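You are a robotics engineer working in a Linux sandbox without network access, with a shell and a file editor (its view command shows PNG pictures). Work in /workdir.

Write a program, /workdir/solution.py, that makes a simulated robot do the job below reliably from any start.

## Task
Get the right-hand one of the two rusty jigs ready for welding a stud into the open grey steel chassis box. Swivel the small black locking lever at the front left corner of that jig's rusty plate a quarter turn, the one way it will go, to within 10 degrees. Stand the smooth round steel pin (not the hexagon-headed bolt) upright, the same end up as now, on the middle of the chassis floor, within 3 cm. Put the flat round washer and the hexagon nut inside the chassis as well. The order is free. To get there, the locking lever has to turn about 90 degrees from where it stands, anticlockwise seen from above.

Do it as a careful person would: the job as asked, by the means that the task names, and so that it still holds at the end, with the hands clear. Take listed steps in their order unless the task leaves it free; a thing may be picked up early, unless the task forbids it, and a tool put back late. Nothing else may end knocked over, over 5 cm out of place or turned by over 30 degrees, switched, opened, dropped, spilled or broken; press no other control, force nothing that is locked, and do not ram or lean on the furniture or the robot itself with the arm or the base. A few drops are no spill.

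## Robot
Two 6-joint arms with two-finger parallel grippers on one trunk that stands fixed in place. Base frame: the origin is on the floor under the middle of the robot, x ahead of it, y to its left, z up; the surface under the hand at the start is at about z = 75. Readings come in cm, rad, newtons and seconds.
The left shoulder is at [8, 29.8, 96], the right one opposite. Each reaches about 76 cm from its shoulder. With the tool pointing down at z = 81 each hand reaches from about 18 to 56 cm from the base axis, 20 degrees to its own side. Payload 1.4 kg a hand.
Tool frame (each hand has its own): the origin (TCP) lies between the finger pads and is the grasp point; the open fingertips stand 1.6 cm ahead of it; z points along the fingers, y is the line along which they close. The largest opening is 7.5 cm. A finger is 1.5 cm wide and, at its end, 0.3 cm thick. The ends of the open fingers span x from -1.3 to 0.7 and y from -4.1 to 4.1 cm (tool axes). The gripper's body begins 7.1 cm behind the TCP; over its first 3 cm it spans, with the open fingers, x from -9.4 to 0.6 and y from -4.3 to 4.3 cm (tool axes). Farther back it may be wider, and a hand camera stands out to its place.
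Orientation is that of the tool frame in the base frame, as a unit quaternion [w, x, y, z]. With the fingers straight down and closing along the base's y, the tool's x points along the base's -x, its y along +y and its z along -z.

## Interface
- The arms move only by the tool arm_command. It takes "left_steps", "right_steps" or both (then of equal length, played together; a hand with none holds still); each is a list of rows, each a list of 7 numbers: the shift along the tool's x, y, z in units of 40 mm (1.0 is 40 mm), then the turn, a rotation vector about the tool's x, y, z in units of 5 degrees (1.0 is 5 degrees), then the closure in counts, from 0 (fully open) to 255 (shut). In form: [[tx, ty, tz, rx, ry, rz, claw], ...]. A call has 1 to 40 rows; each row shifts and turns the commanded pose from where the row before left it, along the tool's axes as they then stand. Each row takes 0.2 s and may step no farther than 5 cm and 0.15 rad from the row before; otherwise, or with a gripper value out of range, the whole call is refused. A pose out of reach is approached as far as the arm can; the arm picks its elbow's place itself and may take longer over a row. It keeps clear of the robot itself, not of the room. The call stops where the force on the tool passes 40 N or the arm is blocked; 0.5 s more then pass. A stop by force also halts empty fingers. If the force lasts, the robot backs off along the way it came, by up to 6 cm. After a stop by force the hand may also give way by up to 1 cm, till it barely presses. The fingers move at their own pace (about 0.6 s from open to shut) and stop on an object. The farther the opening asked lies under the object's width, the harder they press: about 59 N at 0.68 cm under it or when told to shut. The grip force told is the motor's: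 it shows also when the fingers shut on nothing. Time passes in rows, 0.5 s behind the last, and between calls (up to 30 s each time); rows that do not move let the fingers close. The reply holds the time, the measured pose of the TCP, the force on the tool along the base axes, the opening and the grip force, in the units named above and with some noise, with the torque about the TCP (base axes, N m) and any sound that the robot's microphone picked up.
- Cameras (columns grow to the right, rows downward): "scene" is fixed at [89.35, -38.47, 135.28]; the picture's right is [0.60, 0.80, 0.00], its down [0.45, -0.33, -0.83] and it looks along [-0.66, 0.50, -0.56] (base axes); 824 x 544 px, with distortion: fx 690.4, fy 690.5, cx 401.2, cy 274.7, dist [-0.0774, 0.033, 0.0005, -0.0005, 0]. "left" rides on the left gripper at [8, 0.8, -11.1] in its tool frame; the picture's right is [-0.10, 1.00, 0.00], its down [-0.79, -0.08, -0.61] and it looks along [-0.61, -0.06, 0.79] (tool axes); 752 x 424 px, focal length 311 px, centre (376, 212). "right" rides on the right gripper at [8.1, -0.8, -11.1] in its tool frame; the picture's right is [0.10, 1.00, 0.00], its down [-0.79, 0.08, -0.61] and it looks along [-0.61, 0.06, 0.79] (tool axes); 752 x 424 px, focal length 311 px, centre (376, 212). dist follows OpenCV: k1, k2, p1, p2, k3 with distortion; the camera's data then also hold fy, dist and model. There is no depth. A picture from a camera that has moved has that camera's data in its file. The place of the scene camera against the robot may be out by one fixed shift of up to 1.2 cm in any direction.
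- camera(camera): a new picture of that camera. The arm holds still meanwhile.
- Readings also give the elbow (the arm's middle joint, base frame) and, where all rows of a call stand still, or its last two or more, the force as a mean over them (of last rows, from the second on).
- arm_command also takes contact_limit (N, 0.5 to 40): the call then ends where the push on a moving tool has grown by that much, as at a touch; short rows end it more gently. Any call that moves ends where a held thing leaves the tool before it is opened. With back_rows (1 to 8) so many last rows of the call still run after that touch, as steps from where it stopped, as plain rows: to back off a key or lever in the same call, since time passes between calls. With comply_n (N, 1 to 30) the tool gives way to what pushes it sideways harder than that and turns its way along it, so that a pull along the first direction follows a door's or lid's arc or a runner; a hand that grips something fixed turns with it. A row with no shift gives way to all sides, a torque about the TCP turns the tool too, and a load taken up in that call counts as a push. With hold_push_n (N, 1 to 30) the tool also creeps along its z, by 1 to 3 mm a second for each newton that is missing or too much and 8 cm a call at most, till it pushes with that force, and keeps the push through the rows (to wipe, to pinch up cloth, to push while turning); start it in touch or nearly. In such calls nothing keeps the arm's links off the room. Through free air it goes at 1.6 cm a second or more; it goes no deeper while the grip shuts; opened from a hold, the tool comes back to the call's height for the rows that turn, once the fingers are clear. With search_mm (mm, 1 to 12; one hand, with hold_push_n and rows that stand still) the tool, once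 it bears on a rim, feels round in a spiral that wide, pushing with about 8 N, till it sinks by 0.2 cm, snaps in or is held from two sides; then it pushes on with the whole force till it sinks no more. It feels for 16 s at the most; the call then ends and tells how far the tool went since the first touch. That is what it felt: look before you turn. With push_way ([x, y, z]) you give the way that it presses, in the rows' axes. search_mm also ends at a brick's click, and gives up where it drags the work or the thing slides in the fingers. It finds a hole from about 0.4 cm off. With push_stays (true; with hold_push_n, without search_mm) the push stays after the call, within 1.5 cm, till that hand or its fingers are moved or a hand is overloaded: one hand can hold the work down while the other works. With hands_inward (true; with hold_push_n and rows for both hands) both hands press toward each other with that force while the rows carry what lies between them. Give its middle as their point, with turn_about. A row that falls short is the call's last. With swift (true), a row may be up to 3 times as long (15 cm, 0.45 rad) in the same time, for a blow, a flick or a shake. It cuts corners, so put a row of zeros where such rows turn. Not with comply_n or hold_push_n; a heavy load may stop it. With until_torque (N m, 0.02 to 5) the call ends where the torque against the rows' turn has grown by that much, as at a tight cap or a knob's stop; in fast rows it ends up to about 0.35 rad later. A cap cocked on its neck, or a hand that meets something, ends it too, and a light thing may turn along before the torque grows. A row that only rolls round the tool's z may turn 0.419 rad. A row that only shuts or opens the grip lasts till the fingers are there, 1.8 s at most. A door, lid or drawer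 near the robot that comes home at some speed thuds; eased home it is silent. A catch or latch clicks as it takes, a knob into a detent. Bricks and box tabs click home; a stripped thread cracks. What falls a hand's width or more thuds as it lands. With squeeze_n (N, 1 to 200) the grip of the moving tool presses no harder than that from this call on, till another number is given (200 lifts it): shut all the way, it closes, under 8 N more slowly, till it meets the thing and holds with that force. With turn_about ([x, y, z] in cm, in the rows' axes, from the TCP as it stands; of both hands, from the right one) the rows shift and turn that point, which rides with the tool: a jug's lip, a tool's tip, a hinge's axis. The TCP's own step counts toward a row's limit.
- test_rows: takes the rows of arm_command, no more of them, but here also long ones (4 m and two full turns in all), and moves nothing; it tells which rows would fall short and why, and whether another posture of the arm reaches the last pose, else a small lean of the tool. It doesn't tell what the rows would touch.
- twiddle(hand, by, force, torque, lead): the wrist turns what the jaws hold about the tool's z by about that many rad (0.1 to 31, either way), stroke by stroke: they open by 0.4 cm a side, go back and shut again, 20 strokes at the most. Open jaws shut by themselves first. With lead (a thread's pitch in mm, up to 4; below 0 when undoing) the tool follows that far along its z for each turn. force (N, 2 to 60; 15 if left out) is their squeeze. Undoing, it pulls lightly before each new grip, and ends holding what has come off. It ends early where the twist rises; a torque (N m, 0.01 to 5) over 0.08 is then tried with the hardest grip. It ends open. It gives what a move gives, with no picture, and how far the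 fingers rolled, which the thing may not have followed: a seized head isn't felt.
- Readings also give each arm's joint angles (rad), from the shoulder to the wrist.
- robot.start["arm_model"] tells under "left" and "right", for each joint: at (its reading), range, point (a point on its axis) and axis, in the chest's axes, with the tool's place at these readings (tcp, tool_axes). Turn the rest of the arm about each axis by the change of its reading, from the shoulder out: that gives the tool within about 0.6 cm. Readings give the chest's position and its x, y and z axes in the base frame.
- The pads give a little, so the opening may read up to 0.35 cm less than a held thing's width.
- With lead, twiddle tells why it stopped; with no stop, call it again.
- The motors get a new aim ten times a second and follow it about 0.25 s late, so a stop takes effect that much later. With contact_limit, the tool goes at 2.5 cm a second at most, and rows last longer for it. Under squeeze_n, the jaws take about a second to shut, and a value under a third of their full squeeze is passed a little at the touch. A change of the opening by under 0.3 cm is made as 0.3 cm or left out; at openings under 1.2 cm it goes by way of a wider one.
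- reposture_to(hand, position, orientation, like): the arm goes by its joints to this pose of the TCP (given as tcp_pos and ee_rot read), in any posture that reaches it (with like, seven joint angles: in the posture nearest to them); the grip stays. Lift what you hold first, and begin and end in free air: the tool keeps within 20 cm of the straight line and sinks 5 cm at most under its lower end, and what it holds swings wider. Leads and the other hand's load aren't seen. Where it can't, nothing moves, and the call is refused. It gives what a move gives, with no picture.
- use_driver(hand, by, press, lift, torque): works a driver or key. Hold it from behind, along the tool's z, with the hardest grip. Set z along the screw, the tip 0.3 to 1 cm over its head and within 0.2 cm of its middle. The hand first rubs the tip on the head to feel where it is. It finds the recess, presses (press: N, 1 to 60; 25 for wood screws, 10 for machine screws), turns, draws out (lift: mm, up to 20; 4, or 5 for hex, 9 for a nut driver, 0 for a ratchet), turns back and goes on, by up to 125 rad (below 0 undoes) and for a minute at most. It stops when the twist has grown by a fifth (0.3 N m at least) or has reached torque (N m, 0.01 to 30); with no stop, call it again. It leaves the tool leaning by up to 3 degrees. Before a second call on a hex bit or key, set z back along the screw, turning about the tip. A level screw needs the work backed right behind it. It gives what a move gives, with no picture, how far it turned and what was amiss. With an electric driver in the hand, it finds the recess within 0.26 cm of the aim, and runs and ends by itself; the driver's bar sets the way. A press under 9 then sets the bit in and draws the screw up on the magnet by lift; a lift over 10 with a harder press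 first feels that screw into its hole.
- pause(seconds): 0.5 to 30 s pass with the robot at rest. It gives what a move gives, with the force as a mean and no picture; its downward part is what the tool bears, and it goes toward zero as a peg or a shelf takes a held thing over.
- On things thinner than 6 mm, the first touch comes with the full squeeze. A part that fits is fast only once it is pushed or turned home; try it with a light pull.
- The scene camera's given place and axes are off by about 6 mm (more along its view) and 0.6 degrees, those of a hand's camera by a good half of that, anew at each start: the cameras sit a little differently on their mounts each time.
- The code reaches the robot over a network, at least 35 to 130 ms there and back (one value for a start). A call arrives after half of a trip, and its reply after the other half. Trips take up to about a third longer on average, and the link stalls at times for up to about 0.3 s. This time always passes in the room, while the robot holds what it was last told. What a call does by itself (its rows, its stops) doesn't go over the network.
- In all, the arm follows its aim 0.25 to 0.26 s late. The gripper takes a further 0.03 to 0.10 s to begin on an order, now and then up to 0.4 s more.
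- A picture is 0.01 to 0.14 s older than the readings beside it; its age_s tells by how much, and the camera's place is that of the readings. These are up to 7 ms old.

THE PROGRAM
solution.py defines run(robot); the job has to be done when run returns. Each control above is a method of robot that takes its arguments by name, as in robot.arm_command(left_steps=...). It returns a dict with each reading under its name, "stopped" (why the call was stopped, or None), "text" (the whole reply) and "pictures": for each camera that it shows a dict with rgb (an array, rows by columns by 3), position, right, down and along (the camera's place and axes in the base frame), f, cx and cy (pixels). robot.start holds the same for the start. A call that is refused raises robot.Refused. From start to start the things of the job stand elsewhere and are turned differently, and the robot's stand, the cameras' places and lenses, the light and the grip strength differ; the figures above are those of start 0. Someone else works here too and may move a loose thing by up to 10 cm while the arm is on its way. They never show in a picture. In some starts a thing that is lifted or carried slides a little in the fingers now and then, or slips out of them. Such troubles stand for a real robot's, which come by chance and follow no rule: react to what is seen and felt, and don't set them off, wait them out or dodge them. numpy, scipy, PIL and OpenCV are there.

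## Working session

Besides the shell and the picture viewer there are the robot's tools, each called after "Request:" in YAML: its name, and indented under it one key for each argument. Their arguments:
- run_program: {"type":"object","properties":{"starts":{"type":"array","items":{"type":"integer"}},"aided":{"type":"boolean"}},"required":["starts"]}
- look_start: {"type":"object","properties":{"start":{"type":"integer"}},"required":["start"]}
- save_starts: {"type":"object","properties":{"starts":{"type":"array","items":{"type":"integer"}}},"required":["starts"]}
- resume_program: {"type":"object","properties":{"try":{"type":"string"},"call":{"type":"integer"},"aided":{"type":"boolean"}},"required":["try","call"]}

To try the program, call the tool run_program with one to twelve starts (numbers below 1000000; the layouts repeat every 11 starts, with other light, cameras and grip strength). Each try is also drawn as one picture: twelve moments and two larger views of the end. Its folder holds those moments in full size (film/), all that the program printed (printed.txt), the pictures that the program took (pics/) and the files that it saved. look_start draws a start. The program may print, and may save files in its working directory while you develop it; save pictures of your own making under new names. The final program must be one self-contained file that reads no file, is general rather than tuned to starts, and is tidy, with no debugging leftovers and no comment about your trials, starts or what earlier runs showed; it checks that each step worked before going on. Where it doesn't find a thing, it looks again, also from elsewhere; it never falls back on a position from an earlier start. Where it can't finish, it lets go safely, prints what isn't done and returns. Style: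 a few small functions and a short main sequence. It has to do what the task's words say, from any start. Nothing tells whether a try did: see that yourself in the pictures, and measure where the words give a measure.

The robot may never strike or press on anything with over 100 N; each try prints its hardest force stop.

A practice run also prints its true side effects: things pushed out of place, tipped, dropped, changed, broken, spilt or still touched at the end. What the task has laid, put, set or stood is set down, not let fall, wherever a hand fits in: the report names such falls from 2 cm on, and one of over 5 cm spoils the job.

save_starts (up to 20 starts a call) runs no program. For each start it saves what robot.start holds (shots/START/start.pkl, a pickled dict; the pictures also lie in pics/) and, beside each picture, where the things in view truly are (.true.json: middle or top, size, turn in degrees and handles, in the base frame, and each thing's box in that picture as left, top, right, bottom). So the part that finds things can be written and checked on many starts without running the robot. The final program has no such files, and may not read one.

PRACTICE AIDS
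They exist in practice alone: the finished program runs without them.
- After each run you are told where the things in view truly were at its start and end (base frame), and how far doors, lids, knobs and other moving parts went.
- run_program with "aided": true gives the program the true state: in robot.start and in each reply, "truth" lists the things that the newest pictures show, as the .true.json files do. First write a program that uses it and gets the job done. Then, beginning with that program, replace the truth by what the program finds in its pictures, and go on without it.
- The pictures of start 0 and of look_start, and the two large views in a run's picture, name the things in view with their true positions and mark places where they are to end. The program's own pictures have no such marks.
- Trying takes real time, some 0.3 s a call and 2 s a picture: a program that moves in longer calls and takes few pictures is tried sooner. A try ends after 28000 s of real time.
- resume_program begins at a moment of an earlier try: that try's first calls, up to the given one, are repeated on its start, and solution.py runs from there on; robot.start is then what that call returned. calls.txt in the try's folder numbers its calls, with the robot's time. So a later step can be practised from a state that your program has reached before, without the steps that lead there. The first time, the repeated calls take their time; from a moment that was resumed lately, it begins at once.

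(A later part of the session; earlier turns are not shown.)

```bash
cd /workdir; sed -n 481,923p solution.py
```

```text
            arm.park()

    def look_into_chassis(self, sidestep):
        for arm in self.arms:
            for y in (-6, 6):
                overlook(arm, beside(self.chassis, 0, y + sidestep / 2), TRAVEL, 0)
                yield arm.look(self.marks)
            arm.park()

    def look_closer(self, sidestep):
        """Views from low down, all along the plate's front edge."""
        for arm, places in zip(self.arms, ((22, 12, 2), (-30, -20, -10))):
            for y in places:
                arm.move([beside(self.jig, -4, y + sidestep, z) for z in (14, 9)], facing(0, 0))
                yield arm.look(self.marks)
            arm.withdraw()

    def find_jig(self, views):
        everywhere = grid((35, 8, PLATE, 0), (15, 22, 1, 0), 0.5)
        sightings = [find([view], [JIG], everywhere, (0.3, 0.3, 0.3, 0)) for view in views]
        sightings = [pose for pose, match in sightings if match > 0.4]
        if not sightings:
            raise Trouble("the jig is not to be seen")
        self.jig = np.r_[np.median(sightings, 0)[:2], PLATE, 0]

    def find_chassis(self, views, near):
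        tries = [grid((*near, yaw), (11, 11, 0, 0), 0.5) for yaw in np.arange(-0.6, 0.61, 0.05)]
        pose, match = find(views, [CHASSIS], np.concatenate(tries), (0.3, 0.3, 0, 0.02))
        if match < 0.35:
            raise Trouble("the chassis is not to be seen")
        self.chassis = pose

    def find_lever(self, views):
        tries = grid(self.jig + (0, 0, 0, 0.75 * np.pi), (0, 0, 0, 1), 0.02)
        self.lever, _ = find(views, [HANDLE], tries, (0, 0, 0, 0.02))

    def find_standing(self, views, leeway):
        """Tells whether washer, nut and upright pin are found; near its last place, a thing gets leeway."""
        tries, step = grid(self.jig + (8, -3, 0, 0), (19, 42, 0, 0), 0.3), (0.15, 0.15, 0.03, 0.3)
        tries[:, 2] = self.ground(tries[:, :3])
        tries = np.r_[tries, grid(self.jig + (0, -15, TABLE - PLATE, 0), (1.2, 18, 0, 0), 0.3)]
        tries[:, 3] = np.random.default_rng(0).uniform(0, np.pi / 3, len(tries))
        self.things = {}
        for name, least in LEAST_MATCH.items():
            pose, match = find(views, SHAPES[name], tries, step)
            if match > least:
                self.last_seen[name] = pose
            elif name in self.last_seen and name != "pin":
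                pose, match = find(views, SHAPES[name], tries[apart(tries, self.last_seen[name]) < 11], step)
                match += leeway
            if match > least:
                self.things[name] = pose
                tries = tries[apart(tries, pose) > 1.6]
        return len(self.things) == len(LEAST_MATCH)

    def find_lying(self, views, chassis_views):
        """Find the bolt, and the pin if it has fallen over; where the bolt first lay, the pin is doubted."""
        tries = np.concatenate([view.sticks(ground + 0.6) for view in views for ground in (TABLE, PLATE)])
        tries = tries[abs(tries[:, 2] - self.ground(tries[:, :3])) < 2]
        tries = np.repeat(tries[(abs(tries[:, :2] - self.jig[:2] - (7, -3)) < (18, 35)).all(1)], 40, 0)
        tries[:, 2] = self.ground(tries[:, :3])
        tries[:, :2] += np.random.default_rng(0).normal(0, 0.5, (len(tries), 2))
        step = (0.2, 0.2, 0, 0.05)
        if "pin" not in self.things:
            elsewhere = apart(tries, self.last_seen.get("bolt", np.zeros(2))) > 2.5
            for seen, where, least in ((views, tries, 0.8), (views, tries[elsewhere], 0.68),
                                       (chassis_views, tries[self.inside(tries[:, :3])], 0.5)):
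                pose, match = find(seen, fallen_pin, where, step)
                if match > least:
                    self.things["fallen pin"], tries = pose, tries[apart(tries, pose) > 2.5]
                    break
        pose, match = find(views, bolt, tries, step)
        if match > 0.71:
            self.things["bolt"] = pose
            self.last_seen.setdefault("bolt", pose)

    def find_leaning(self, views):
        """Find the pin if it leans on the plate's front edge."""
        least = 0.43
        for pitch in np.radians(range(16, 41, 4)):
            tries = grid(self.jig + (-1.8, -12, TABLE - PLATE, 0), (0.3, 24, 0, 0.9), 0.3)
            tries[:, 0] -= 5.3 * np.sin(pitch) * np.cos(tries[:, 3])
            pose, match = find(views, leaning_pin(pitch), tries, (0.15, 0.15, 0.03, 0.15))
            if match > least:
                self.things["leaning pin"], self.pitch, least = pose, pitch, match

    def ground(self, points):
        """The height of the surface under each point."""
        x, y, _ = within(self.jig, points).T
        over = [(x > x0) & (x < x1) & (y > y0) & (y < y1) for x0, x1, y0, y1, _ in PLATES]
        return np.select([self.inside(points), *over], [FLOOR, *(PLATE + block[4] for block in PLATES)], TABLE)

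    def inside(self, points):
        return (abs(within(self.chassis, points)[..., :2]) < (7.6, 16.6)).all(-1)

    def room(self, points, but, foot, underneath):
        """How far the points stay from all that rises above the height foot, but for one thing.

        The space under the rusty plate counts as free only with underneath.
        """
        groups = [(self.jig, PLATES + FITTINGS), (self.chassis, WALLS), (np.zeros(4), TRUNK),
                  (self.lever, [(0, 3.7, -0.4, 0.4, 3.1)])]
        groups += [(pose, [BULK[name]]) for name, pose in self.things.items() if name != but]
        gaps = []
        for pose, blocks in groups:
            (x, y, z), (x0, x1, y0, y1, top) = within(pose, points).T[..., None], np.transpose(blocks)
            below = [np.minimum(top, 0) - 1.4 - z] * underneath
            each = np.max([x0 - x, x - x1, y0 - y, y - y1, z - top, *below], 0).min(0)
            gaps.extend(each[pose[2] + top > foot + 0.15])
        return min(gaps)

    def done(self):
        """The parts of the job that the pictures show as done."""
        done = {name for name, pose in self.things.items() if self.inside(pose[:3])}
        if "pin" in done and apart(self.things["pin"], self.chassis) > 2.3:
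            done.remove("pin")
        if abs(self.lever[3] - np.pi) < np.radians(6):
            done.add("lever")
        return done


# ---- Planning

# A way to hold a thing: its width there, how far along its x, the fingertips' height above its foot,
# how far the thing rises above them, the squeeze (a round thing would shoot out of a hard one), how far
# the thing leans and, where shut fingers serve as a hook, how far behind the thing they go.
Hold = namedtuple("Hold", "thing width along height depth squeeze pitch behind", defaults=[0, 0])
UPRIGHT = {"pin": Hold("pin", 1.65, 0, 4.2, 1.6, 18), "nut": Hold("nut", 1.65, 0, 0, 0.8, 200),
           "washer": Hold("washer", 2.4, 0, 0, 0.3, 200)}
BY_CAP = Hold("fallen pin", 1.65, 2.35, 0, 1.6, 18)
BY_SHANK = [Hold("fallen pin", 1.2, along, 0, 1.2, 10) for along in (0, -1.2, -2.4)]
BACKHAND, RIGHTING = np.radians([-25, 87])  # the tilt at a lying pin's cap, and the swing that rights it
TILTS, ALL_ROUND = np.radians(np.arange(-10, 41, 5)), np.radians(np.arange(0, 360, 5))
LENGTHWISE = np.radians([-30, -15, 0, 15, 30, 150, 165, 180, 195, 210])

# A finger along the tool's z: how far back its x reaches, and its thickness.
FINGER = [(1.6, -0.6, 0.3), (0.8, -1.2, 0.5), (0, -1.8, 0.7), (-1.5, -2.9, 1), (-2.4, -3.6, 1.3),
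          (-3.3, -4.3, 1.6), (-4.8, -6.3, 2.3), (-6.3, -9.4, 2.3)]
PAD = np.array([(x, 0, z) for z in np.linspace(-1.4, 1.6, 31) for x in np.arange(0.6, 0.67 * z - 1.75, -0.1)])
BODY = np.r_[grid((-4.4, 0, -7.1), (5, 4.5, 0), 1.1), grid((-5, 0, -15.7), (7, 3.5, 3.5), 3.5)]
CAMERA = [(4.5, 0, -11)] + [(8.9 + 1.8 * np.cos(a), y, 1.8 * np.sin(a) - 12.3)
                            for a in ALL_ROUND[::9] for y in (-2, 0, 2)]


@cache
def hand(gap):
    """Points all over the hand, in the tool's axes."""
    fingers = [(x, side * (gap / 2 + out), z) for z, back, thick in FINGER
               for x in np.linspace(back, 0.6, 6) for out in (0, thick) for side in (1, -1)]
    return np.r_[BODY, CAMERA, fingers, [(0, 0, 1.6)]]


class Grasp:
    """How an arm's hand stands at a thing: turned against it, swung forward by tilt and sideways by lean."""

    def __init__(self, arm, hold, pose, turn, tilt, lean=0.0):
        self.arm, self.hold, self.pose, self.turn, self.tilt, self.lean = arm, hold, pose, turn, tilt, lean
        self.frame = Rotation.from_euler("ZY", [pose[3], hold.pitch]).as_matrix()
        self.axes = self.frame @ facing(turn, tilt, lean)
        self.gap = hold.width + 1.3 if hold.width else 0
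        way_up = UP - self.axes[:, 1] * self.axes[2, 1]  # along the pads' faces
        self.slant = way_up / way_up[2] - UP
        self.roll = np.arccos(np.cos(pose[3] + turn - arm.bearing(pose)))

    def tcp(self):
        hold, pad = self.hold, PAD @ self.axes.T @ self.frame
        tip = pad[:, 2].min() - abs(np.sin(self.lean)) * (self.gap / 2 + 0.3)
        x, y, _ = pad[pad[:, 2] < tip + hold.depth].mean(0)
        spot = beside(self.pose, *spin((0, hold.pitch, 0)) @ (hold.along, 0, hold.height))
        return spot - self.frame @ (x, y, tip) + (hold.behind, 0, 0)

    def above(self, height):
        return self.tcp() + UP * height + self.slant * min(height, 4.5)

    def room(self, bench, points):
        return bench.room(points, self.hold.thing, self.pose[2], self.gap == 0)

    def hand_points(self):
        points = self.tcp() + hand(self.gap) @ self.axes.T
        return np.r_[points, points + 2.5 * (UP + self.slant)] if self.lean else points

    def room_after(self, bench, way):
        """The room that the hand and the thing have when both are shifted."""
        x0, x1, y0, y1, _ = BULK[self.hold.thing]
        thing = [beside(self.pose, x, y, 0.5) for x in (x0, 0, x1) for y in (y0, y1)]
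        return self.room(bench, np.r_[self.hand_points(), thing] + way)

    def cost(self, bench):
        """Low where the hand has room, an easy posture and a free view, and has not tried the like before."""
        arm, thing = self.arm, self.hold.thing
        cost = 4 * np.exp(-2 * self.room(bench, self.hand_points())) + 0.02 * apart(self.pose, arm.base)
        cost += abs(self.tilt) + 2 * abs(self.lean) + 0.3 * self.roll
        if self.pose is bench.things.get(thing):
            for height in (0, 3):
                sightline = np.linspace(self.pose[:3] + UP, self.above(height) + self.axes @ arm.eye, 20)
                cost += 0.6 * (self.room(bench, sightline[4:]) < 0)
            cost += 0.6 * abs(np.sin(3 * self.turn)) * (0 < self.hold.width < 2) - self.hold.behind
            cost += sum(np.exp(-apart(self.pose, old.pose) ** 2 / 4 - 3 * ((self.axes - old.axes) ** 2).sum())
                        for old in arm.tried)
        return cost

    def in_reach(self):
        """Whether the arm gets there and a little farther, and stays clear of the other, parked one."""
        farther = spin(UP * self.arm.bearing(self.pose)) @ (0.6, 0, 2)
        return (abs(self.hand_points()[:, 1] + self.arm.base[1]).min() > 12
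                and all(self.arm.solve(self.tcp() + way, self.axes, 0.1) is not None for way in (0, farther)))


def ranked(bench, *choices):
    """The possible grasps with these arms, holds, poses, turns, tilts and leans: (cost, grasp), best first."""
    grasps = [grasp for grasp in starmap(Grasp, product(*choices)) if grasp.roll < 1.95]
    costed = sorted(((grasp.cost(bench), grasp) for grasp in grasps), key=first)
    return ((cost, grasp) for cost, grasp in costed if cost < 8 and grasp.in_reach())


def best(bench, *choices):
    return next(ranked(bench, *choices), (np.inf, None))


def into_chassis(bench, take):
    """The best grasp to set a thing down with: the pin upright in the middle, the others clear of it."""
    if "pin" in take.hold.thing:
        hold, places, tilt = UPRIGHT["pin"], [(0, 0)], take.tilt + RIGHTING * (take.hold is BY_CAP)
    else:
        hold, places, tilt = take.hold, [(-2.5, y) for y in (-11, -7, 7, 11)], np.clip(take.tilt, 0.15, 0.35)
    spots = [np.r_[beside(bench.chassis, x, y, FLOOR - PLATE), 0] for x, y in places]
    return best(bench, [take.arm], [hold], spots, ALL_ROUND, [tilt])


def into_the_open(bench, take):
    """The best grasp to lay the fallen pin down with, where a hand has room to take it by its cap."""
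    spots = [bench.jig + (-7, y, TABLE - PLATE, way * np.pi / 2) for y in range(-30, 24, 3) for way in (1, -1)]
    ways = [(np.inf, None)]
    for later, again in ranked(bench, bench.arms, [BY_CAP], spots, [0], [BACKHAND]):
        cost, give = best(bench, [take.arm], [take.hold], [again.pose], [np.pi * (take.turn > 1)], [take.tilt])
        ways.append((cost + later + 3.5, give))
    return min(ways, key=first)


def carries(bench, goal, holds, turns, tilts, leans=(0,)):
    """For each arm and tilt, the best way to take a thing to a goal: (cost, grasp, goal)."""
    for arm, tilt in product(bench.arms, tilts):
        cost, take = best(bench, [arm], holds, [bench.things[holds[0].thing]], turns, [tilt], leans)
        if take:
            yield cost + goal(bench, take)[0], take, goal


def plan(bench, name):
    """The best next move with a thing: a grasp and its goal, or a hook, which has none."""
    if name == "pin" and "fallen pin" in bench.things:
        name = "fallen pin"
        ways = [*carries(bench, into_chassis, [BY_CAP], [0], [BACKHAND, BACKHAND + 0.08]),
                *carries(bench, into_the_open, BY_SHANK, LENGTHWISE, TILTS[::2], (-0.4, -0.2, 0, 0.2, 0.4))]
    elif name == "pin" and "leaning pin" in bench.things:
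        name = "leaning pin"
        holds = [UPRIGHT["pin"]._replace(thing=name, along=-0.4, height=4.6, pitch=bench.pitch)]
        ways = [*carries(bench, into_chassis, holds, ALL_ROUND, TILTS + 0.2)]
    elif name in bench.things:
        ways = [*carries(bench, into_chassis, [UPRIGHT[name]], ALL_ROUND, TILTS if name == "pin" else TILTS[:-2])]
    else:
        raise Trouble(f"the {name} is not to be seen")
    pose = bench.things[name]
    x, y, z, _ = pose - bench.jig
    if BULK[name][4] < 2 and x > -4.5 and -39 < y < 12 and z < -2:
        hooks = [Hold(name, 0, 0, 0, 0.5, 0, behind=behind) for behind in (0.4, 1, 1.7)]
        cost, hook = best(bench, bench.arms, hooks, [pose], LENGTHWISE + np.pi / 2 - pose[3], TILTS[:7:2],
                          np.linspace(-0.8, 0.8, 11))
        ways.append((cost + (10 if "pin" in name else 3.5), hook, None))
    cost, grasp, goal = min(ways, key=first, default=(np.inf, None, None))
    if cost == np.inf:
        raise Trouble(f"neither hand can get at the {name}")
    return grasp, goal


# ---- The job

def sight(bench, grasp, aloft):
    """Find a thing anew from close by. A lying pin or a thing to be hooked may be too shaded to show."""
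    thing, view = grasp.hold.thing, grasp.arm.look(bench.marks if aloft else None)
    reach, rise, least = (1.5, 0.3, 0.4) if aloft else (0.9, 0, 0.25)
    rise, least = {"fallen pin": (0, 0.6), "leaning pin": (rise, 0.3)}.get(thing, (rise, least))
    shape = leaning_pin(grasp.hold.pitch) if grasp.hold.pitch else SHAPES[thing]
    pose, match = find([view], shape, grid(grasp.pose, (reach, reach, rise, 0.3), 0.15), (0.1, 0.1, rise / 3, 0.1))
    if match > least:
        grasp.pose = pose
    elif aloft and grasp.gap and thing != "fallen pin":
        raise Trouble(f"the {thing} is no longer where it was")


def straddle(bench, grasp):
    """Set the fingertips on the ground on both sides of a low thing."""
    arm = grasp.arm
    for slack in (1, 1.3, 2, 3):
        if not arm.sink(grasp.tcp(), grasp.axes, 1.2, grasp.slant):
            raise Trouble(f"there is no ground beside the {grasp.hold.thing}")
        grasp.pose[2] += arm.pose()[0][2] - grasp.tcp()[2]
        if "pin" in grasp.hold.thing and grasp.pose[2] > bench.ground(grasp.pose[:3]) + 0.45:
            raise Trouble("the hand does not get down to the pin")
        sight(bench, grasp, aloft=False)
        if (abs((arm.pose()[0] - grasp.tcp()) @ grasp.axes) / slack < (0.15, 0.35, 1)).all():
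            return
        arm.move([grasp.above(1.5)], grasp.axes)
    raise Trouble(f"the fingers do not get round the {grasp.hold.thing}")


def holding(grasp):
    return grasp.arm.gap == 0 and abs(grasp.arm.read("opening") / grasp.hold.width - 1) < 0.2


def approach(bench, grasp):
    """Close in on a thing, finding it anew on the way down."""
    arm, (x, y, _) = grasp.arm, grasp.above(9)
    arm.tried.append(grasp)
    arm.move([(x, y, TRAVEL), (x, y, CLEAR)], grasp.axes)
    arm.look(bench.marks)
    arm.grip(grasp.gap)
    for height in (5, 2.2) if grasp.hold.height else (9, 3):
        arm.settle(grasp.above(height), grasp.axes, 0.1 * height)
        sight(bench, grasp, aloft=True)


def pick(bench, grasp):
    arm, hold = grasp.arm, grasp.hold
    if not hold.height:
        straddle(bench, grasp)
    elif arm.sink(grasp.tcp(), grasp.axes, slant=grasp.slant):
        raise Trouble(f"something is in the way of the {hold.thing}")
    for squeeze in (min(hold.squeeze, 25), hold.squeeze):
        arm.grip(0, squeeze_n=squeeze)
    if not holding(grasp):
        raise Trouble(f"the fingers missed the {hold.thing}")


def lift(bench, grasp):
    """Raise the held thing, first drawing it out from under whatever overhangs it."""
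    arm = grasp.arm
    aside = max(grid(0.8 * UP, (4, 4, 0), 0.5),
                key=lambda way: min(grasp.room_after(bench, way), 0.5) - 0.2 * np.linalg.norm(way[:2]))
    if aside[:2].any():
        arm.move([arm.pose()[0] + aside], grasp.axes, 1.0)
        grasp.pose[:2] += aside[:2]
    arm.rise(TRAVEL if "pin" in grasp.hold.thing else CLEAR + 1.6)


def put(grasp):
    """Set the held thing down, let go and lift the hand."""
    arm, hold, tcp = grasp.arm, grasp.hold, grasp.tcp()
    arm.move([(*tcp[:2], z) for z in np.linspace(arm.pose()[0][2], tcp[2] + 2.5, 4)], grasp.axes)
    if not arm.sink(tcp, grasp.axes, 2):
        raise Trouble(f"there is no ground under the {hold.thing}")
    if not holding(grasp):
        raise Trouble(f"the {hold.thing} has left the hand")
    arm.play([(arm.aim + arm.read("joint angles")) / 2])
    for wider in (0.6, 2) if hold.height else (0.8,):
        arm.grip(hold.width + wider)
    arm.rise()


def carry(bench, take, goal):
    """Take a thing to its goal; where that fails, put it back."""
    arm, give = take.arm, goal(bench, take)[1]
    approach(bench, take)
    pick(bench, take)
    try:
        lift(bench, take)
        if goal is into_chassis:
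            overlook(arm, give.pose, arm.pose()[0][2], min(give.tilt, 0.35))
            view = arm.look(bench.marks)
            if view.match([CHASSIS], bench.chassis[None]) < 0.35:
                bench.find_chassis([view], bench.chassis[:3])
                give = goal(bench, take)[1] or take
        put(give)
        bench.last_seen[give.hold.thing] = give.pose
    finally:
        if holding(take):
            arm.rise()
            put(take)


def rake(bench, hook):
    """Set the shut fingers down behind a thing and draw it away from the plate, straightening the hand."""
    arm = hook.arm
    approach(bench, hook)
    stroke = [Grasp(arm, hook.hold, hook.pose - (way, 0, 0, 0), hook.turn, hook.tilt, hook.lean * (1 - way / 12))
              for way in np.arange(0, hook.pose[0] - bench.jig[0] + 7.5, 0.5)]
    while len(stroke) > 5 and stroke[-1].room_after(bench, 0) < 0:
        stroke.pop()
    try:
        arm.sink(hook.tcp(), hook.axes, 1.2, hook.slant)
        lead = arm.aim - arm.reach(hook.tcp() + 0.5 * UP, hook.axes)
        arm.play([lead + arm.reach(step.tcp(), step.axes) for step in stroke], 0.5)
    finally:
        arm.move([hook.above(4.5)], hook.axes)


def bring(bench, name):
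    """Take a thing into the chassis, or else to where there is room for that; tells whether it is in."""
    grasp, goal = plan(bench, name)
    if goal:
        carry(bench, grasp, goal)
    else:
        rake(bench, grasp)
    return goal is into_chassis


def turn_lever(bench):
    """Reach behind the handle with the left finger and draw it round to its stop."""
    arm, axes, gap = bench.arms[0], facing(*np.radians([10, 20])), 5.0

    def tcp_at(angle):
        behind = beside(np.r_[bench.jig[:3], angle], 2.8, -0.45, 2.67)
        return behind - axes @ (0.6, gap / 2, 0.3)

    arm.move([(*tcp_at(np.pi / 2)[:2], TRAVEL), tcp_at(np.pi / 2) + UP * 7], axes)
    bench.find_lever([arm.look(bench.marks)])
    start, arm.gap = bench.lever[3] - 0.2, gap
    arm.settle(tcp_at(start) + UP * 6, axes, 0.2)
    if arm.sink(tcp_at(start), axes):
        raise Trouble("the finger does not get behind the lever")
    for angle in np.arange(start, np.pi + 0.65, 0.1):
        arm.steer(tcp_at(angle), axes)
        if np.linalg.norm(arm.read("ft_force")) > (12 if angle > np.pi else 25):
            break
    arm.settle(tcp_at(angle - 0.5), axes, 0.3)
    return angle > np.pi - 0.2


def run(robot):
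    bench, attempts, finished = Bench(robot), [], set()
    steps = undone = ("pin", "nut", "washer", "lever")
    for rounds_left in range(16, -1, -1):
        try:
            bench.survey(sidestep=4 * np.sin(1.4 * (16 - rounds_left)))
            undone = [step for step in steps if step not in finished & bench.done()]
            if not (undone and rounds_left):
                break
            step = min(undone, key=lambda step: attempts.count(step) // 4)
            attempts.append(step)
            if turn_lever(bench) if step == "lever" else bring(bench, step):
                finished.add(step)
        except (Trouble, robot.Refused) as trouble:
            print(trouble)
    print("Not done: " + ", ".join(undone) if undone else "The jig is ready.")
```

```bash
cd /workdir; ls -t *.py | head -12; cat t43.py; echo ------; cat t42.py; echo -----; cat dev_wrap.py; echo ----; cat rk.sh; ls shots; cat runs/046_start260/calls.txt | awk 'NR<260' | cut -c1-110 | tail -150
```

```text
solution_v3.py
solution.py
x10.py
t43.py
t41.py
x11.py
dev_wrap.py
t42.py
solution_v2.py
t40.py
solution_v1.py
t39.py
from t23 import *
arms,b,T=setup(2)
b.things['pin']=b.chassis+(0,0,.25,0)
for y in (-20.7,):
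  b.things['nut']=b.jig+(0,y,-5,0.)
  for a,yaws in ((arms[0],(-170,-160,-145,-130)),(arms[1],(150,135))):
    for yaw in yaws:
      for t in (-35,-25):
        g=Grasp(a,UPRIGHT['nut']._replace(under=True),b.things['nut'],np.radians(yaw),np.radians(t))
        P=g.hand_points();r=[g.room(b,p[None]) for p in P];k=np.argmin(r)
        print(a.side,yaw,t,'roll %.2f room %.1f'%(g.roll,min(r)),P[k]-b.jig[:3],'cost %.1f'%g.cost(b),a.solve(g.tcp(),g.axes,-9))
V,J=pickle.load(open('runs/031_start131/finds.pkl','rb'));k=0
for i,(n,side,a0,q0,a1,q1,F) in enumerate(J):
    a=arms[side=='right'];d=a.forward(a1)[0]-a.forward(q1)[0]
    if np.linalg.norm(d)>1.5:
        print(n,side,a.forward(q1)[0],d,q1,F);k+=1
        if k>5: break
------
from t23 import *
arms,b,T=setup(2)
marks=moved(JIG,np.eye(3),b.jig[:3])+moved(CHASSIS,spin(UP*b.chassis[3]),b.chassis[:3])
fs=sorted(glob.glob('runs/039_start233/pics/*.png'),key=lambda f:int(f.split('/')[-1].split('_')[0]))
sc=[i for i,f in enumerate(fs) if 'scene' in f][3:9]
def one(i):
    vs=[]
    for f in fs[i-4:i+11]:
        v=View(loadpic(f));v.level(0.04 if 'scene' in f else 0.12,'scene' not in f);v.align(marks,3);vs.append(v)
    pickle.dump([(f,v.place,v.axes) for f,v in zip(fs[i-4:i+11],vs)],open(f'v/s233_{i}.pkl','wb'))
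    tries, step = grid(b.jig + (8, -3, 0, 0), (19, 42, 0, 0), 0.3), (0.15, 0.15, 0.03, 0.3)
    tries[:, 2] = b.ground(tries[:, :3])
    tries = np.r_[tries, grid(b.jig + (0.6, -15, TABLE - PLATE, 0), (1.8, 18, 0, 0), 0.3)]
    tries[:, 3] = np.random.default_rng(0).uniform(0, np.pi / 3, len(tries))
    tries=tries[apart(tries,T['nut'])<11];t=np.array([35.6,-9.2,75,0])
    p,m=find(vs,SHAPES['nut'],tries[(apart(tries,t)<0.7)&(tries[:,2]<76)],step)
    q,n=find(vs,SHAPES['nut'],tries[apart(tries,t)>1.6],step)
    return '%s %.2f %s | other %s %.2f'%(p,m,np.array([v.match(SHAPES['nut'],p[None])[0] for v in vs]),q,n)
from multiprocessing import Pool
for s in Pool(2).map(one,sc): print(s)
a=arms[1];print(a.model['point'],a.model['tcp'],a.model['range'],a.model['at'])
-----


# ======== development wrapper
import pickle, time, traceback, sys
np.set_printoptions(precision=2, suppress=True, linewidth=220)
_L=[]; _V=[]; _C={'n':0,'truth':None}
def _log(*a): _L.append('%3d '%_C['n']+' '.join(str(round(float(x),2)) if isinstance(x,(float,np.floating)) else str(x) for x in a))
def _name(shape):
    for k,v in SHAPES.items():
        if v is shape: return k
    if callable(shape): return shape.__name__
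    for k in ('JIG','CHASSIS','HANDLE','FINGERS'):
        if globals()[k] is shape[0]: return k
    return 'other'
def _wrap(owner,name,after):
    f=owner[name] if isinstance(owner,dict) else getattr(owner,name)
    def g(*a,**k):
        r=f(*a,**k);after(r,*a,**k);return r
    if isinstance(owner,dict): owner[name]=g
    else: setattr(owner,name,g)
def _af(r,views,shape,tries,step,*a,**k):
    _log('find',_name(shape),r[0],r[1],np.array([v.match(shape,r[0][None])[0] for v in views]) if len(views)>1 else '')
    _V.append((_C['n'],_name(shape),shape if _name(shape)=='other' else None,r,[(getattr(v,'_n',0),v.place.copy(),v.axes.copy()) for v in views]))
_wrap(globals(),'find',_af)
_wrap(View,'__init__',lambda r,s,p:setattr(s,'_n',_C['n']))
_wrap(View,'align',lambda r,s,m,*a:_log('align',r,s.match([m],np.zeros((1,4)))[0]))
_wrap(Arm,'look',lambda r,s,*a,**k:_log('look',s.side,'tcp',s.pose()[0],'shift',s.shift,'twist',Rotation.from_matrix(s.twist).as_rotvec(degrees=True)))
_wrap(Arm,'steer',lambda r,s,tcp,axes,*a,**k:_log('  steer',np.array(tcp),'off',s.pose()[0]-tcp,Rotation.from_matrix(s.pose()[1]@axes.T).as_rotvec(degrees=True).round(1),'F',s.read('ft_force')))
_wrap(Arm,'sink',lambda r,s,*a,**k:_log('sink',r))
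_wrap(Arm,'grip',lambda r,s,g,**k:_log('grip',float(g),'->',s.read('opening'),s.read('finger_force'),s.pose()[0]))
def _show(g,b): return '%s %s a%.1f b%.1f at %s yaw%.0f turn%.0f tilt%.0f lean%.1f room%.1f'%(g.arm.side,g.hold.thing,g.hold.along,g.hold.behind,g.pose-b.jig,np.angle(np.exp(1j*(g.pose[3]+g.turn)),1),np.degrees(g.turn),np.degrees(g.tilt),g.lean,g.room(b,g.hand_points()))
_wrap(globals(),'plan',lambda r,b,*a,**k:_log('PLAN',_show(r[0],b),'cost %.1f'%r[0].cost(b),'->',r[1] and _show(r[1](b,r[0])[1],b)))
_J=[]
_pl=Arm.play
def _play(s,path,*a,**k):
    a0,q0=s.aim,s.read('joint angles');r=_pl(s,path,*a,**k);_J.append((_C['n'],s.side,a0,q0,s.aim,s.read('joint angles'),s.read('ft_force')))
    if sys._getframe(1).f_code.co_name=='nudge': _log('  press',s.pose()[0],s.read('ft_force'))
    return r
Arm.play=_play
def truthposes(truth):
    T={t['name']:t for t in truth[::-1] if t.get('centre',[0,0])[1]>-60};o={}
    if 'locking lever' in T: p=T['locking lever']['pivot'];o['jig']=np.array([p[0],p[1],80,0.])
    for n,k in (('steel chassis','chassis'),('stop pin','pin'),('nut','nut'),('washer','washer'),('bolt','bolt')):
        if n in T:
            t=T[n];c=t['centre'];o[k]=np.array([c[0],c[1],t['foot_top_z'][0],np.radians(t.get('yaw',0)+(90 if k=='chassis' else 0))])
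    return o
_run=run
class _Robot:
    def __init__(s,r): s.r=r;s.start=r.start;s.Refused=r.Refused
    def __getattr__(s,k):
        def g(**a):
            _C['n']+=1;r=getattr(s.r,k)(**a)
            if r.get('stopped'): _log('STOPPED',r['stopped'])
            for l in r['text'].split('\n'):
                key=''.join(c for c in l if c.isalpha())
                if 'sound' in l or 'heard' in l or 'reach' in l or 'short' in l or key not in _C: _log('TEXT',l[:300])
                _C[key]=1
            if k=='camera' and r.get('truth'):
                T={t['name']:t for t in r['truth'][::-1]}
                for n in('stop pin','nut','washer','locking lever','steel chassis','bolt'):
                    if n in T:
                        t=T[n];d=str({q:t[q] for q in t if q in('centre','yaw','now','foot_top_z','tilt','up','size')})
                        if _C.get(n)!=d and t.get('centre',[0,0])[1]>-60: _C[n]=d;_log('TRUTH',n,d)
            return r
        return g
def run(robot):
    global print
    import builtins;_p=builtins.print
    def print(*a): _log('PRINT',*a);_p(*a)
    t=time.time()
    try: _run(_Robot(robot))
    except Exception: print(traceback.format_exc())
    _log('real',time.time()-t)
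    open('log.txt','w').write('\n'.join(_L)+'\n');pickle.dump((_V,_J),open('finds.pkl','wb'))
----
sed -n '/PLAN/,$p' $1/log.txt | grep -E 'PLAN|PRINT|STOPPED|TEXT|TRUTH nut|sink' | sed "s/'size.*//; s/ -> .*//" | cut -c1-130 | awk '/TRUTH/{ if (!t) print; t=1; next} {t=0; print}' | grep -v 'sink False'
0
1
10
11
12
13
14
15
17
18
19
2
3
4
6
7
8
9
110 239.9 s arm_command
111 240.0 s camera
112 248.5 s arm_command
113 248.6 s camera
114 251.3 s arm_command
115 251.4 s camera
116 257.0 s arm_command
117 261.7 s arm_command
118 261.8 s camera
119 264.1 s arm_command
120 264.2 s camera
121 269.9 s arm_command
122 278.2 s arm_command
123 278.3 s camera
124 281.7 s arm_command
125 281.8 s camera
126 285.1 s arm_command
127 285.2 s camera
128 286.9 s arm_command
129 289.4 s arm_command
130 293.2 s arm_command
131 296.6 s arm_command
132 296.7 s camera
133 300.1 s arm_command
134 300.2 s camera
135 303.8 s arm_command
136 303.9 s camera
137 305.7 s arm_command
138 307.9 s arm_command
139 313.0 s arm_command
140 333.9 s arm_command
141 334.0 s camera
142 340.1 s arm_command
143 344.0 s arm_command
144 344.1 s camera
145 347.4 s arm_command
146 347.5 s camera
147 349.5 s arm_command
148 350.9 s arm_command
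149 352.1 s arm_command
150 353.1 s arm_command
151 354.1 s arm_command
152 355.1 s arm_command
153 356.1 s arm_command
154 357.2 s arm_command
155 358.2 s arm_command
156 359.2 s arm_command
157 360.2 s arm_command
158 361.2 s arm_command
159 369.9 s arm_command
160 375.9 s arm_command
161 378.5 s arm_command
162 379.9 s arm_command
163 383.5 s arm_command
164 388.9 s arm_command
165 390.2 s arm_command
166 391.2 s arm_command
167 392.2 s arm_command
168 396.6 s arm_command
169 396.7 s camera
170 399.8 s arm_command
171 399.9 s camera
172 402.4 s arm_command
173 406.0 s arm_command
174 406.1 s camera
175 409.4 s arm_command
176 409.5 s camera
177 411.1 s arm_command
178 411.1 s camera
179 420.6 s arm_command
180 420.7 s camera
181 423.2 s arm_command
182 423.3 s camera
183 429.0 s arm_command
184 433.6 s arm_command
185 433.7 s camera
186 435.9 s arm_command
187 436.0 s camera
188 441.4 s arm_command
189 448.2 s arm_command
190 448.3 s camera
191 451.6 s arm_command
192 451.7 s camera
193 455.1 s arm_command
194 455.3 s camera
195 456.9 s arm_command
196 459.2 s arm_command
197 463.6 s arm_command
198 466.6 s arm_command
199 466.7 s camera
200 469.9 s arm_command
201 470.0 s camera
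202 473.4 s arm_command
203 473.5 s camera
204 475.2 s arm_command
205 477.4 s arm_command
206 481.6 s arm_command
207 496.1 s arm_command
208 497.1 s arm_command
209 498.1 s arm_command
210 499.3 s arm_command
211 500.3 s arm_command
212 501.3 s arm_command
213 505.5 s arm_command
214 505.6 s camera
215 508.6 s arm_command
216 508.7 s camera
217 511.1 s arm_command
218 514.7 s arm_command
219 514.8 s camera
220 518.0 s arm_command
221 518.1 s camera
222 519.9 s arm_command
223 520.0 s camera
224 528.6 s arm_command
225 528.7 s camera
226 531.2 s arm_command
227 531.4 s camera
228 537.0 s arm_command
229 541.7 s arm_command
230 541.8 s camera
231 544.1 s arm_command
232 544.2 s camera
233 549.6 s arm_command
234 556.3 s arm_command
235 556.4 s camera
236 559.6 s arm_command
237 559.7 s camera
238 563.1 s arm_command
239 563.2 s camera
240 564.8 s arm_command
241 567.0 s arm_command
242 571.2 s arm_command
243 574.4 s arm_command
244 574.5 s camera
245 577.7 s arm_command
246 577.9 s camera
247 581.3 s arm_command
248 581.4 s camera
249 583.0 s arm_command
250 585.2 s arm_command
251 589.6 s arm_command
252 603.1 s arm_command
253 604.1 s arm_command
254 605.1 s arm_command
255 606.3 s arm_command
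256 607.3 s arm_command
257 608.3 s arm_command
258 611.9 s arm_command
259 612.0 s camera
```

```bash
cd /workdir; cat t23.py; echo; cat mont.py; echo; cat x10.py; echo ----; cat x11.py; ls runs/046_start260/pics | grep png | sed -n 30,85p | tr '\n' ' '; sed -n 60,110p runs/046_start260/calls.txt | tr '\n' ';'
```

```text
from H import *
import H,t16
rng=np.random.default_rng(1)
import json
class R: pass
def setup(n):
    st=pickle.load(open(f'shots/{n}/start.pkl','rb'));r=R();r.start=st;r.camera=lambda camera:st
    tr=[]
    for f in glob.glob(f'shots/{n}/pics/*.true.json'):
        d=json.load(open(f));tr+=d if isinstance(d,list) else d['things']
    tr=[t for t in tr if t.get('centre',[0,0])[1]>-60]
    T=truthposes(tr)
    b=Bench(r);arms=b.arms;b.jig=T['jig'];b.chassis=T['chassis'];b.lever=b.jig+(0,0,0,np.pi/2);b.things={k:T[k] for k in BULK if k in T}
    if n==9: b.things.setdefault('pin',np.array([20.3,0,75,0]))
    return arms,b,T
def show(c,g,b): return 'none' if g is None else '%s c%.1f at(%.0f,%.0f) yaw%.0f t%.0f room%.1f'%(g.arm.side[0],c,*(g.pose-b.jig)[:2],np.angle(np.exp(1j*(g.pose[3]+g.turn)),1),np.degrees(g.tilt),g.room(b,g.hand_points()))
if __name__=='__main__':
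  for n in (0,1,2,3,4,6,7,8,9,10):
    arms,b,T=setup(n)
    for name in ('pin','nut','washer'):
        if name not in b.things: continue
        t0=time.time();t,goal=plan(b,name);c,g=into_chassis(b,t) if goal else (0,None)
        print(n,name,show(t.cost(b),t,b),'->',show(c,g,b),'%.0fs'%(time.time()-t0))
        if g: b.things[name]=g.pose

import sys,cv2,numpy as np
def mont(files,out,cols=2,scale=1.0):
    ims=[cv2.imread(f) for f in files]
    ims=[cv2.resize(i,None,fx=scale,fy=scale,interpolation=cv2.INTER_AREA if scale<1 else cv2.INTER_CUBIC) for i in ims]
    h=max(i.shape[0] for i in ims);w=max(i.shape[1] for i in ims)
    rows=(len(ims)+cols-1)//cols
    M=np.zeros((rows*h,cols*w,3),np.uint8)
    for k,i in enumerate(ims):
        cv2.putText(i,'/'.join(files[k].split('/')[-3:]),(4,12),0,0.4,(0,255,255),1)
        M[k//cols*h:k//cols*h+i.shape[0],k%cols*w:k%cols*w+i.shape[1]]=i
    cv2.imwrite(out,M)
if __name__=='__main__':
    mont(sys.argv[4:],sys.argv[1],int(sys.argv[2]),float(sys.argv[3]))


def _run(robot):
    b=Bench(robot)
    b.last_seen['nut']=np.array([27.4,-2.9,75,0])
    for i in range(7):
        try:
            b.survey(0)
            g,goal=plan(b,'nut');a=g.arm
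            if not i: g0=g;p0=g.pose.copy()
            if goal: g=Grasp(g0.arm,g0.hold,g.pose,g0.turn+p0[3]-g.pose[3],0,-0.6);a=g.arm
            rake(b,g);a.tried=[];a.look()
            c=np.array(eval(_C['nut'])['centre'])
            if c[0]<34.2:
                h=Grasp(a,g0.hold._replace(behind=-1.8),np.r_[c[:2]+(0,0.1),75.25,p0[3]],g0.turn,g0.tilt,-0.6 if c[0]>31 else -0.3)
                a.settle(h.above(3),h.axes,0.2);a.look(b.marks);a.sink(h.tcp(),h.axes,slant=h.slant)
                for d in np.arange(0.3,10,0.3):
                    h2=Grasp(a,h.hold,h.pose+(d,0,0,0),h.turn,0,max(h.lean-d/12,-0.6));a.steer(h2.tcp(),h2.axes);robot.camera(camera=a.side)
                    if eval(_C['nut'])['centre'][0]>34.45: break
                a.move([h.above(4.5)],h.axes)
        except Trouble as t: print(t)
----

def _run(robot):
    b=Bench(robot)
    b.last_seen['nut']=np.array([27.4,-2.9,75,0])
    b.survey(0)
    g,goal=plan(b,'nut');a=g.arm;approach(b,g)
    a.sink(g.tcp(),g.axes,1.2,g.slant)
    for k in range(7): a.nudge([(-0.5,0,0),(-1,0,0)]);_log('AIM',a.forward(a.aim)[0]-a.read('tcp_pos'))
    a.move([g.above(4.5)],g.axes);_log('AIM',a.forward(a.aim)[0]-a.read('tcp_pos'));a.withdraw();_log('AIM',a.forward(a.aim)[0]-a.read('tcp_pos'))
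118_right.png 127_left.png 129_left.png 133_right.png 135_right.png 137_scene.png 139_left.png 141_left.png 145_right.png 147_right.png 151_left.png 153_left.png 155_left.png 161_right.png 163_right.png 165_right.png 172_right.png 175_right.png 177_right.png 203_left.png 205_left.png 208_right.png 210_right.png 212_scene.png 214_left.png 216_left.png 220_right.png 222_right.png 225_left.png 227_left.png 229_left.png 235_right.png 237_right.png 239_right.png 251_left.png 254_left.png 257_right.png 259_right.png 261_scene.png 263_left.png 265_left.png 268_right.png 270_right.png 274_left.png 276_left.png 278_left.png 283_right.png 285_right.png 288_right.png 300_left.png 302_left.png 305_right.png 307_right.png 309_scene.png 311_left.png 313_left.png 60 121.5 s arm_command;61 122.7 s arm_command;62 123.9 s arm_command;63 129.1 s arm_command;64 130.3 s arm_command;65 131.3 s arm_command;66 132.4 s arm_command;67 135.8 s arm_command;68 135.9 s camera;69 139.3 s arm_command;70 139.4 s camera;71 140.8 s arm_command;72 145.3 s arm_command;73 145.4 s camera;74 148.4 s arm_command;75 148.5 s camera;76 151.3 s arm_command;77 151.4 s camera;78 160.2 s arm_command;79 160.3 s camera;80 162.6 s arm_command;81 162.7 s camera;82 168.3 s arm_command;83 173.2 s arm_command;84 173.2 s camera;85 175.3 s arm_command;86 175.4 s camera;87 181.0 s arm_command;88 195.4 s arm_command;89 195.4 s camera;90 199.8 s arm_command;91 203.8 s arm_command;92 203.9 s camera;93 206.9 s arm_command;94 207.1 s camera;95 208.8 s arm_command;96 212.6 s arm_command;97 218.0 s arm_command;98 219.2 s arm_command;99 220.2 s arm_command;100 221.2 s arm_command;101 225.0 s arm_command;102 225.1 s camera;103 228.3 s arm_command;104 228.4 s camera;105 230.2 s arm_command;106 234.4 s arm_command;107 234.5 s camera;108 237.4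 s arm_command;109 237.5 s camera;110 239.9 s arm_command;
```

```bash
cd /workdir; P=runs/046_start260/pics; ls $P | grep png | sed -n 20,31p | tr '\n' ' '; python3 mont.py v/m.png 2 1 $P/118_right.png $P/155_left.png $P/175_right.png $P/177_right.png $P/229_left.png $P/278_left.png
```

```text
089_left.png 092_right.png 095_right.png 097_scene.png 100_left.png 102_left.png 106_right.png 108_right.png 112_right.png 115_right.png 118_right.png 127_left.png 
```

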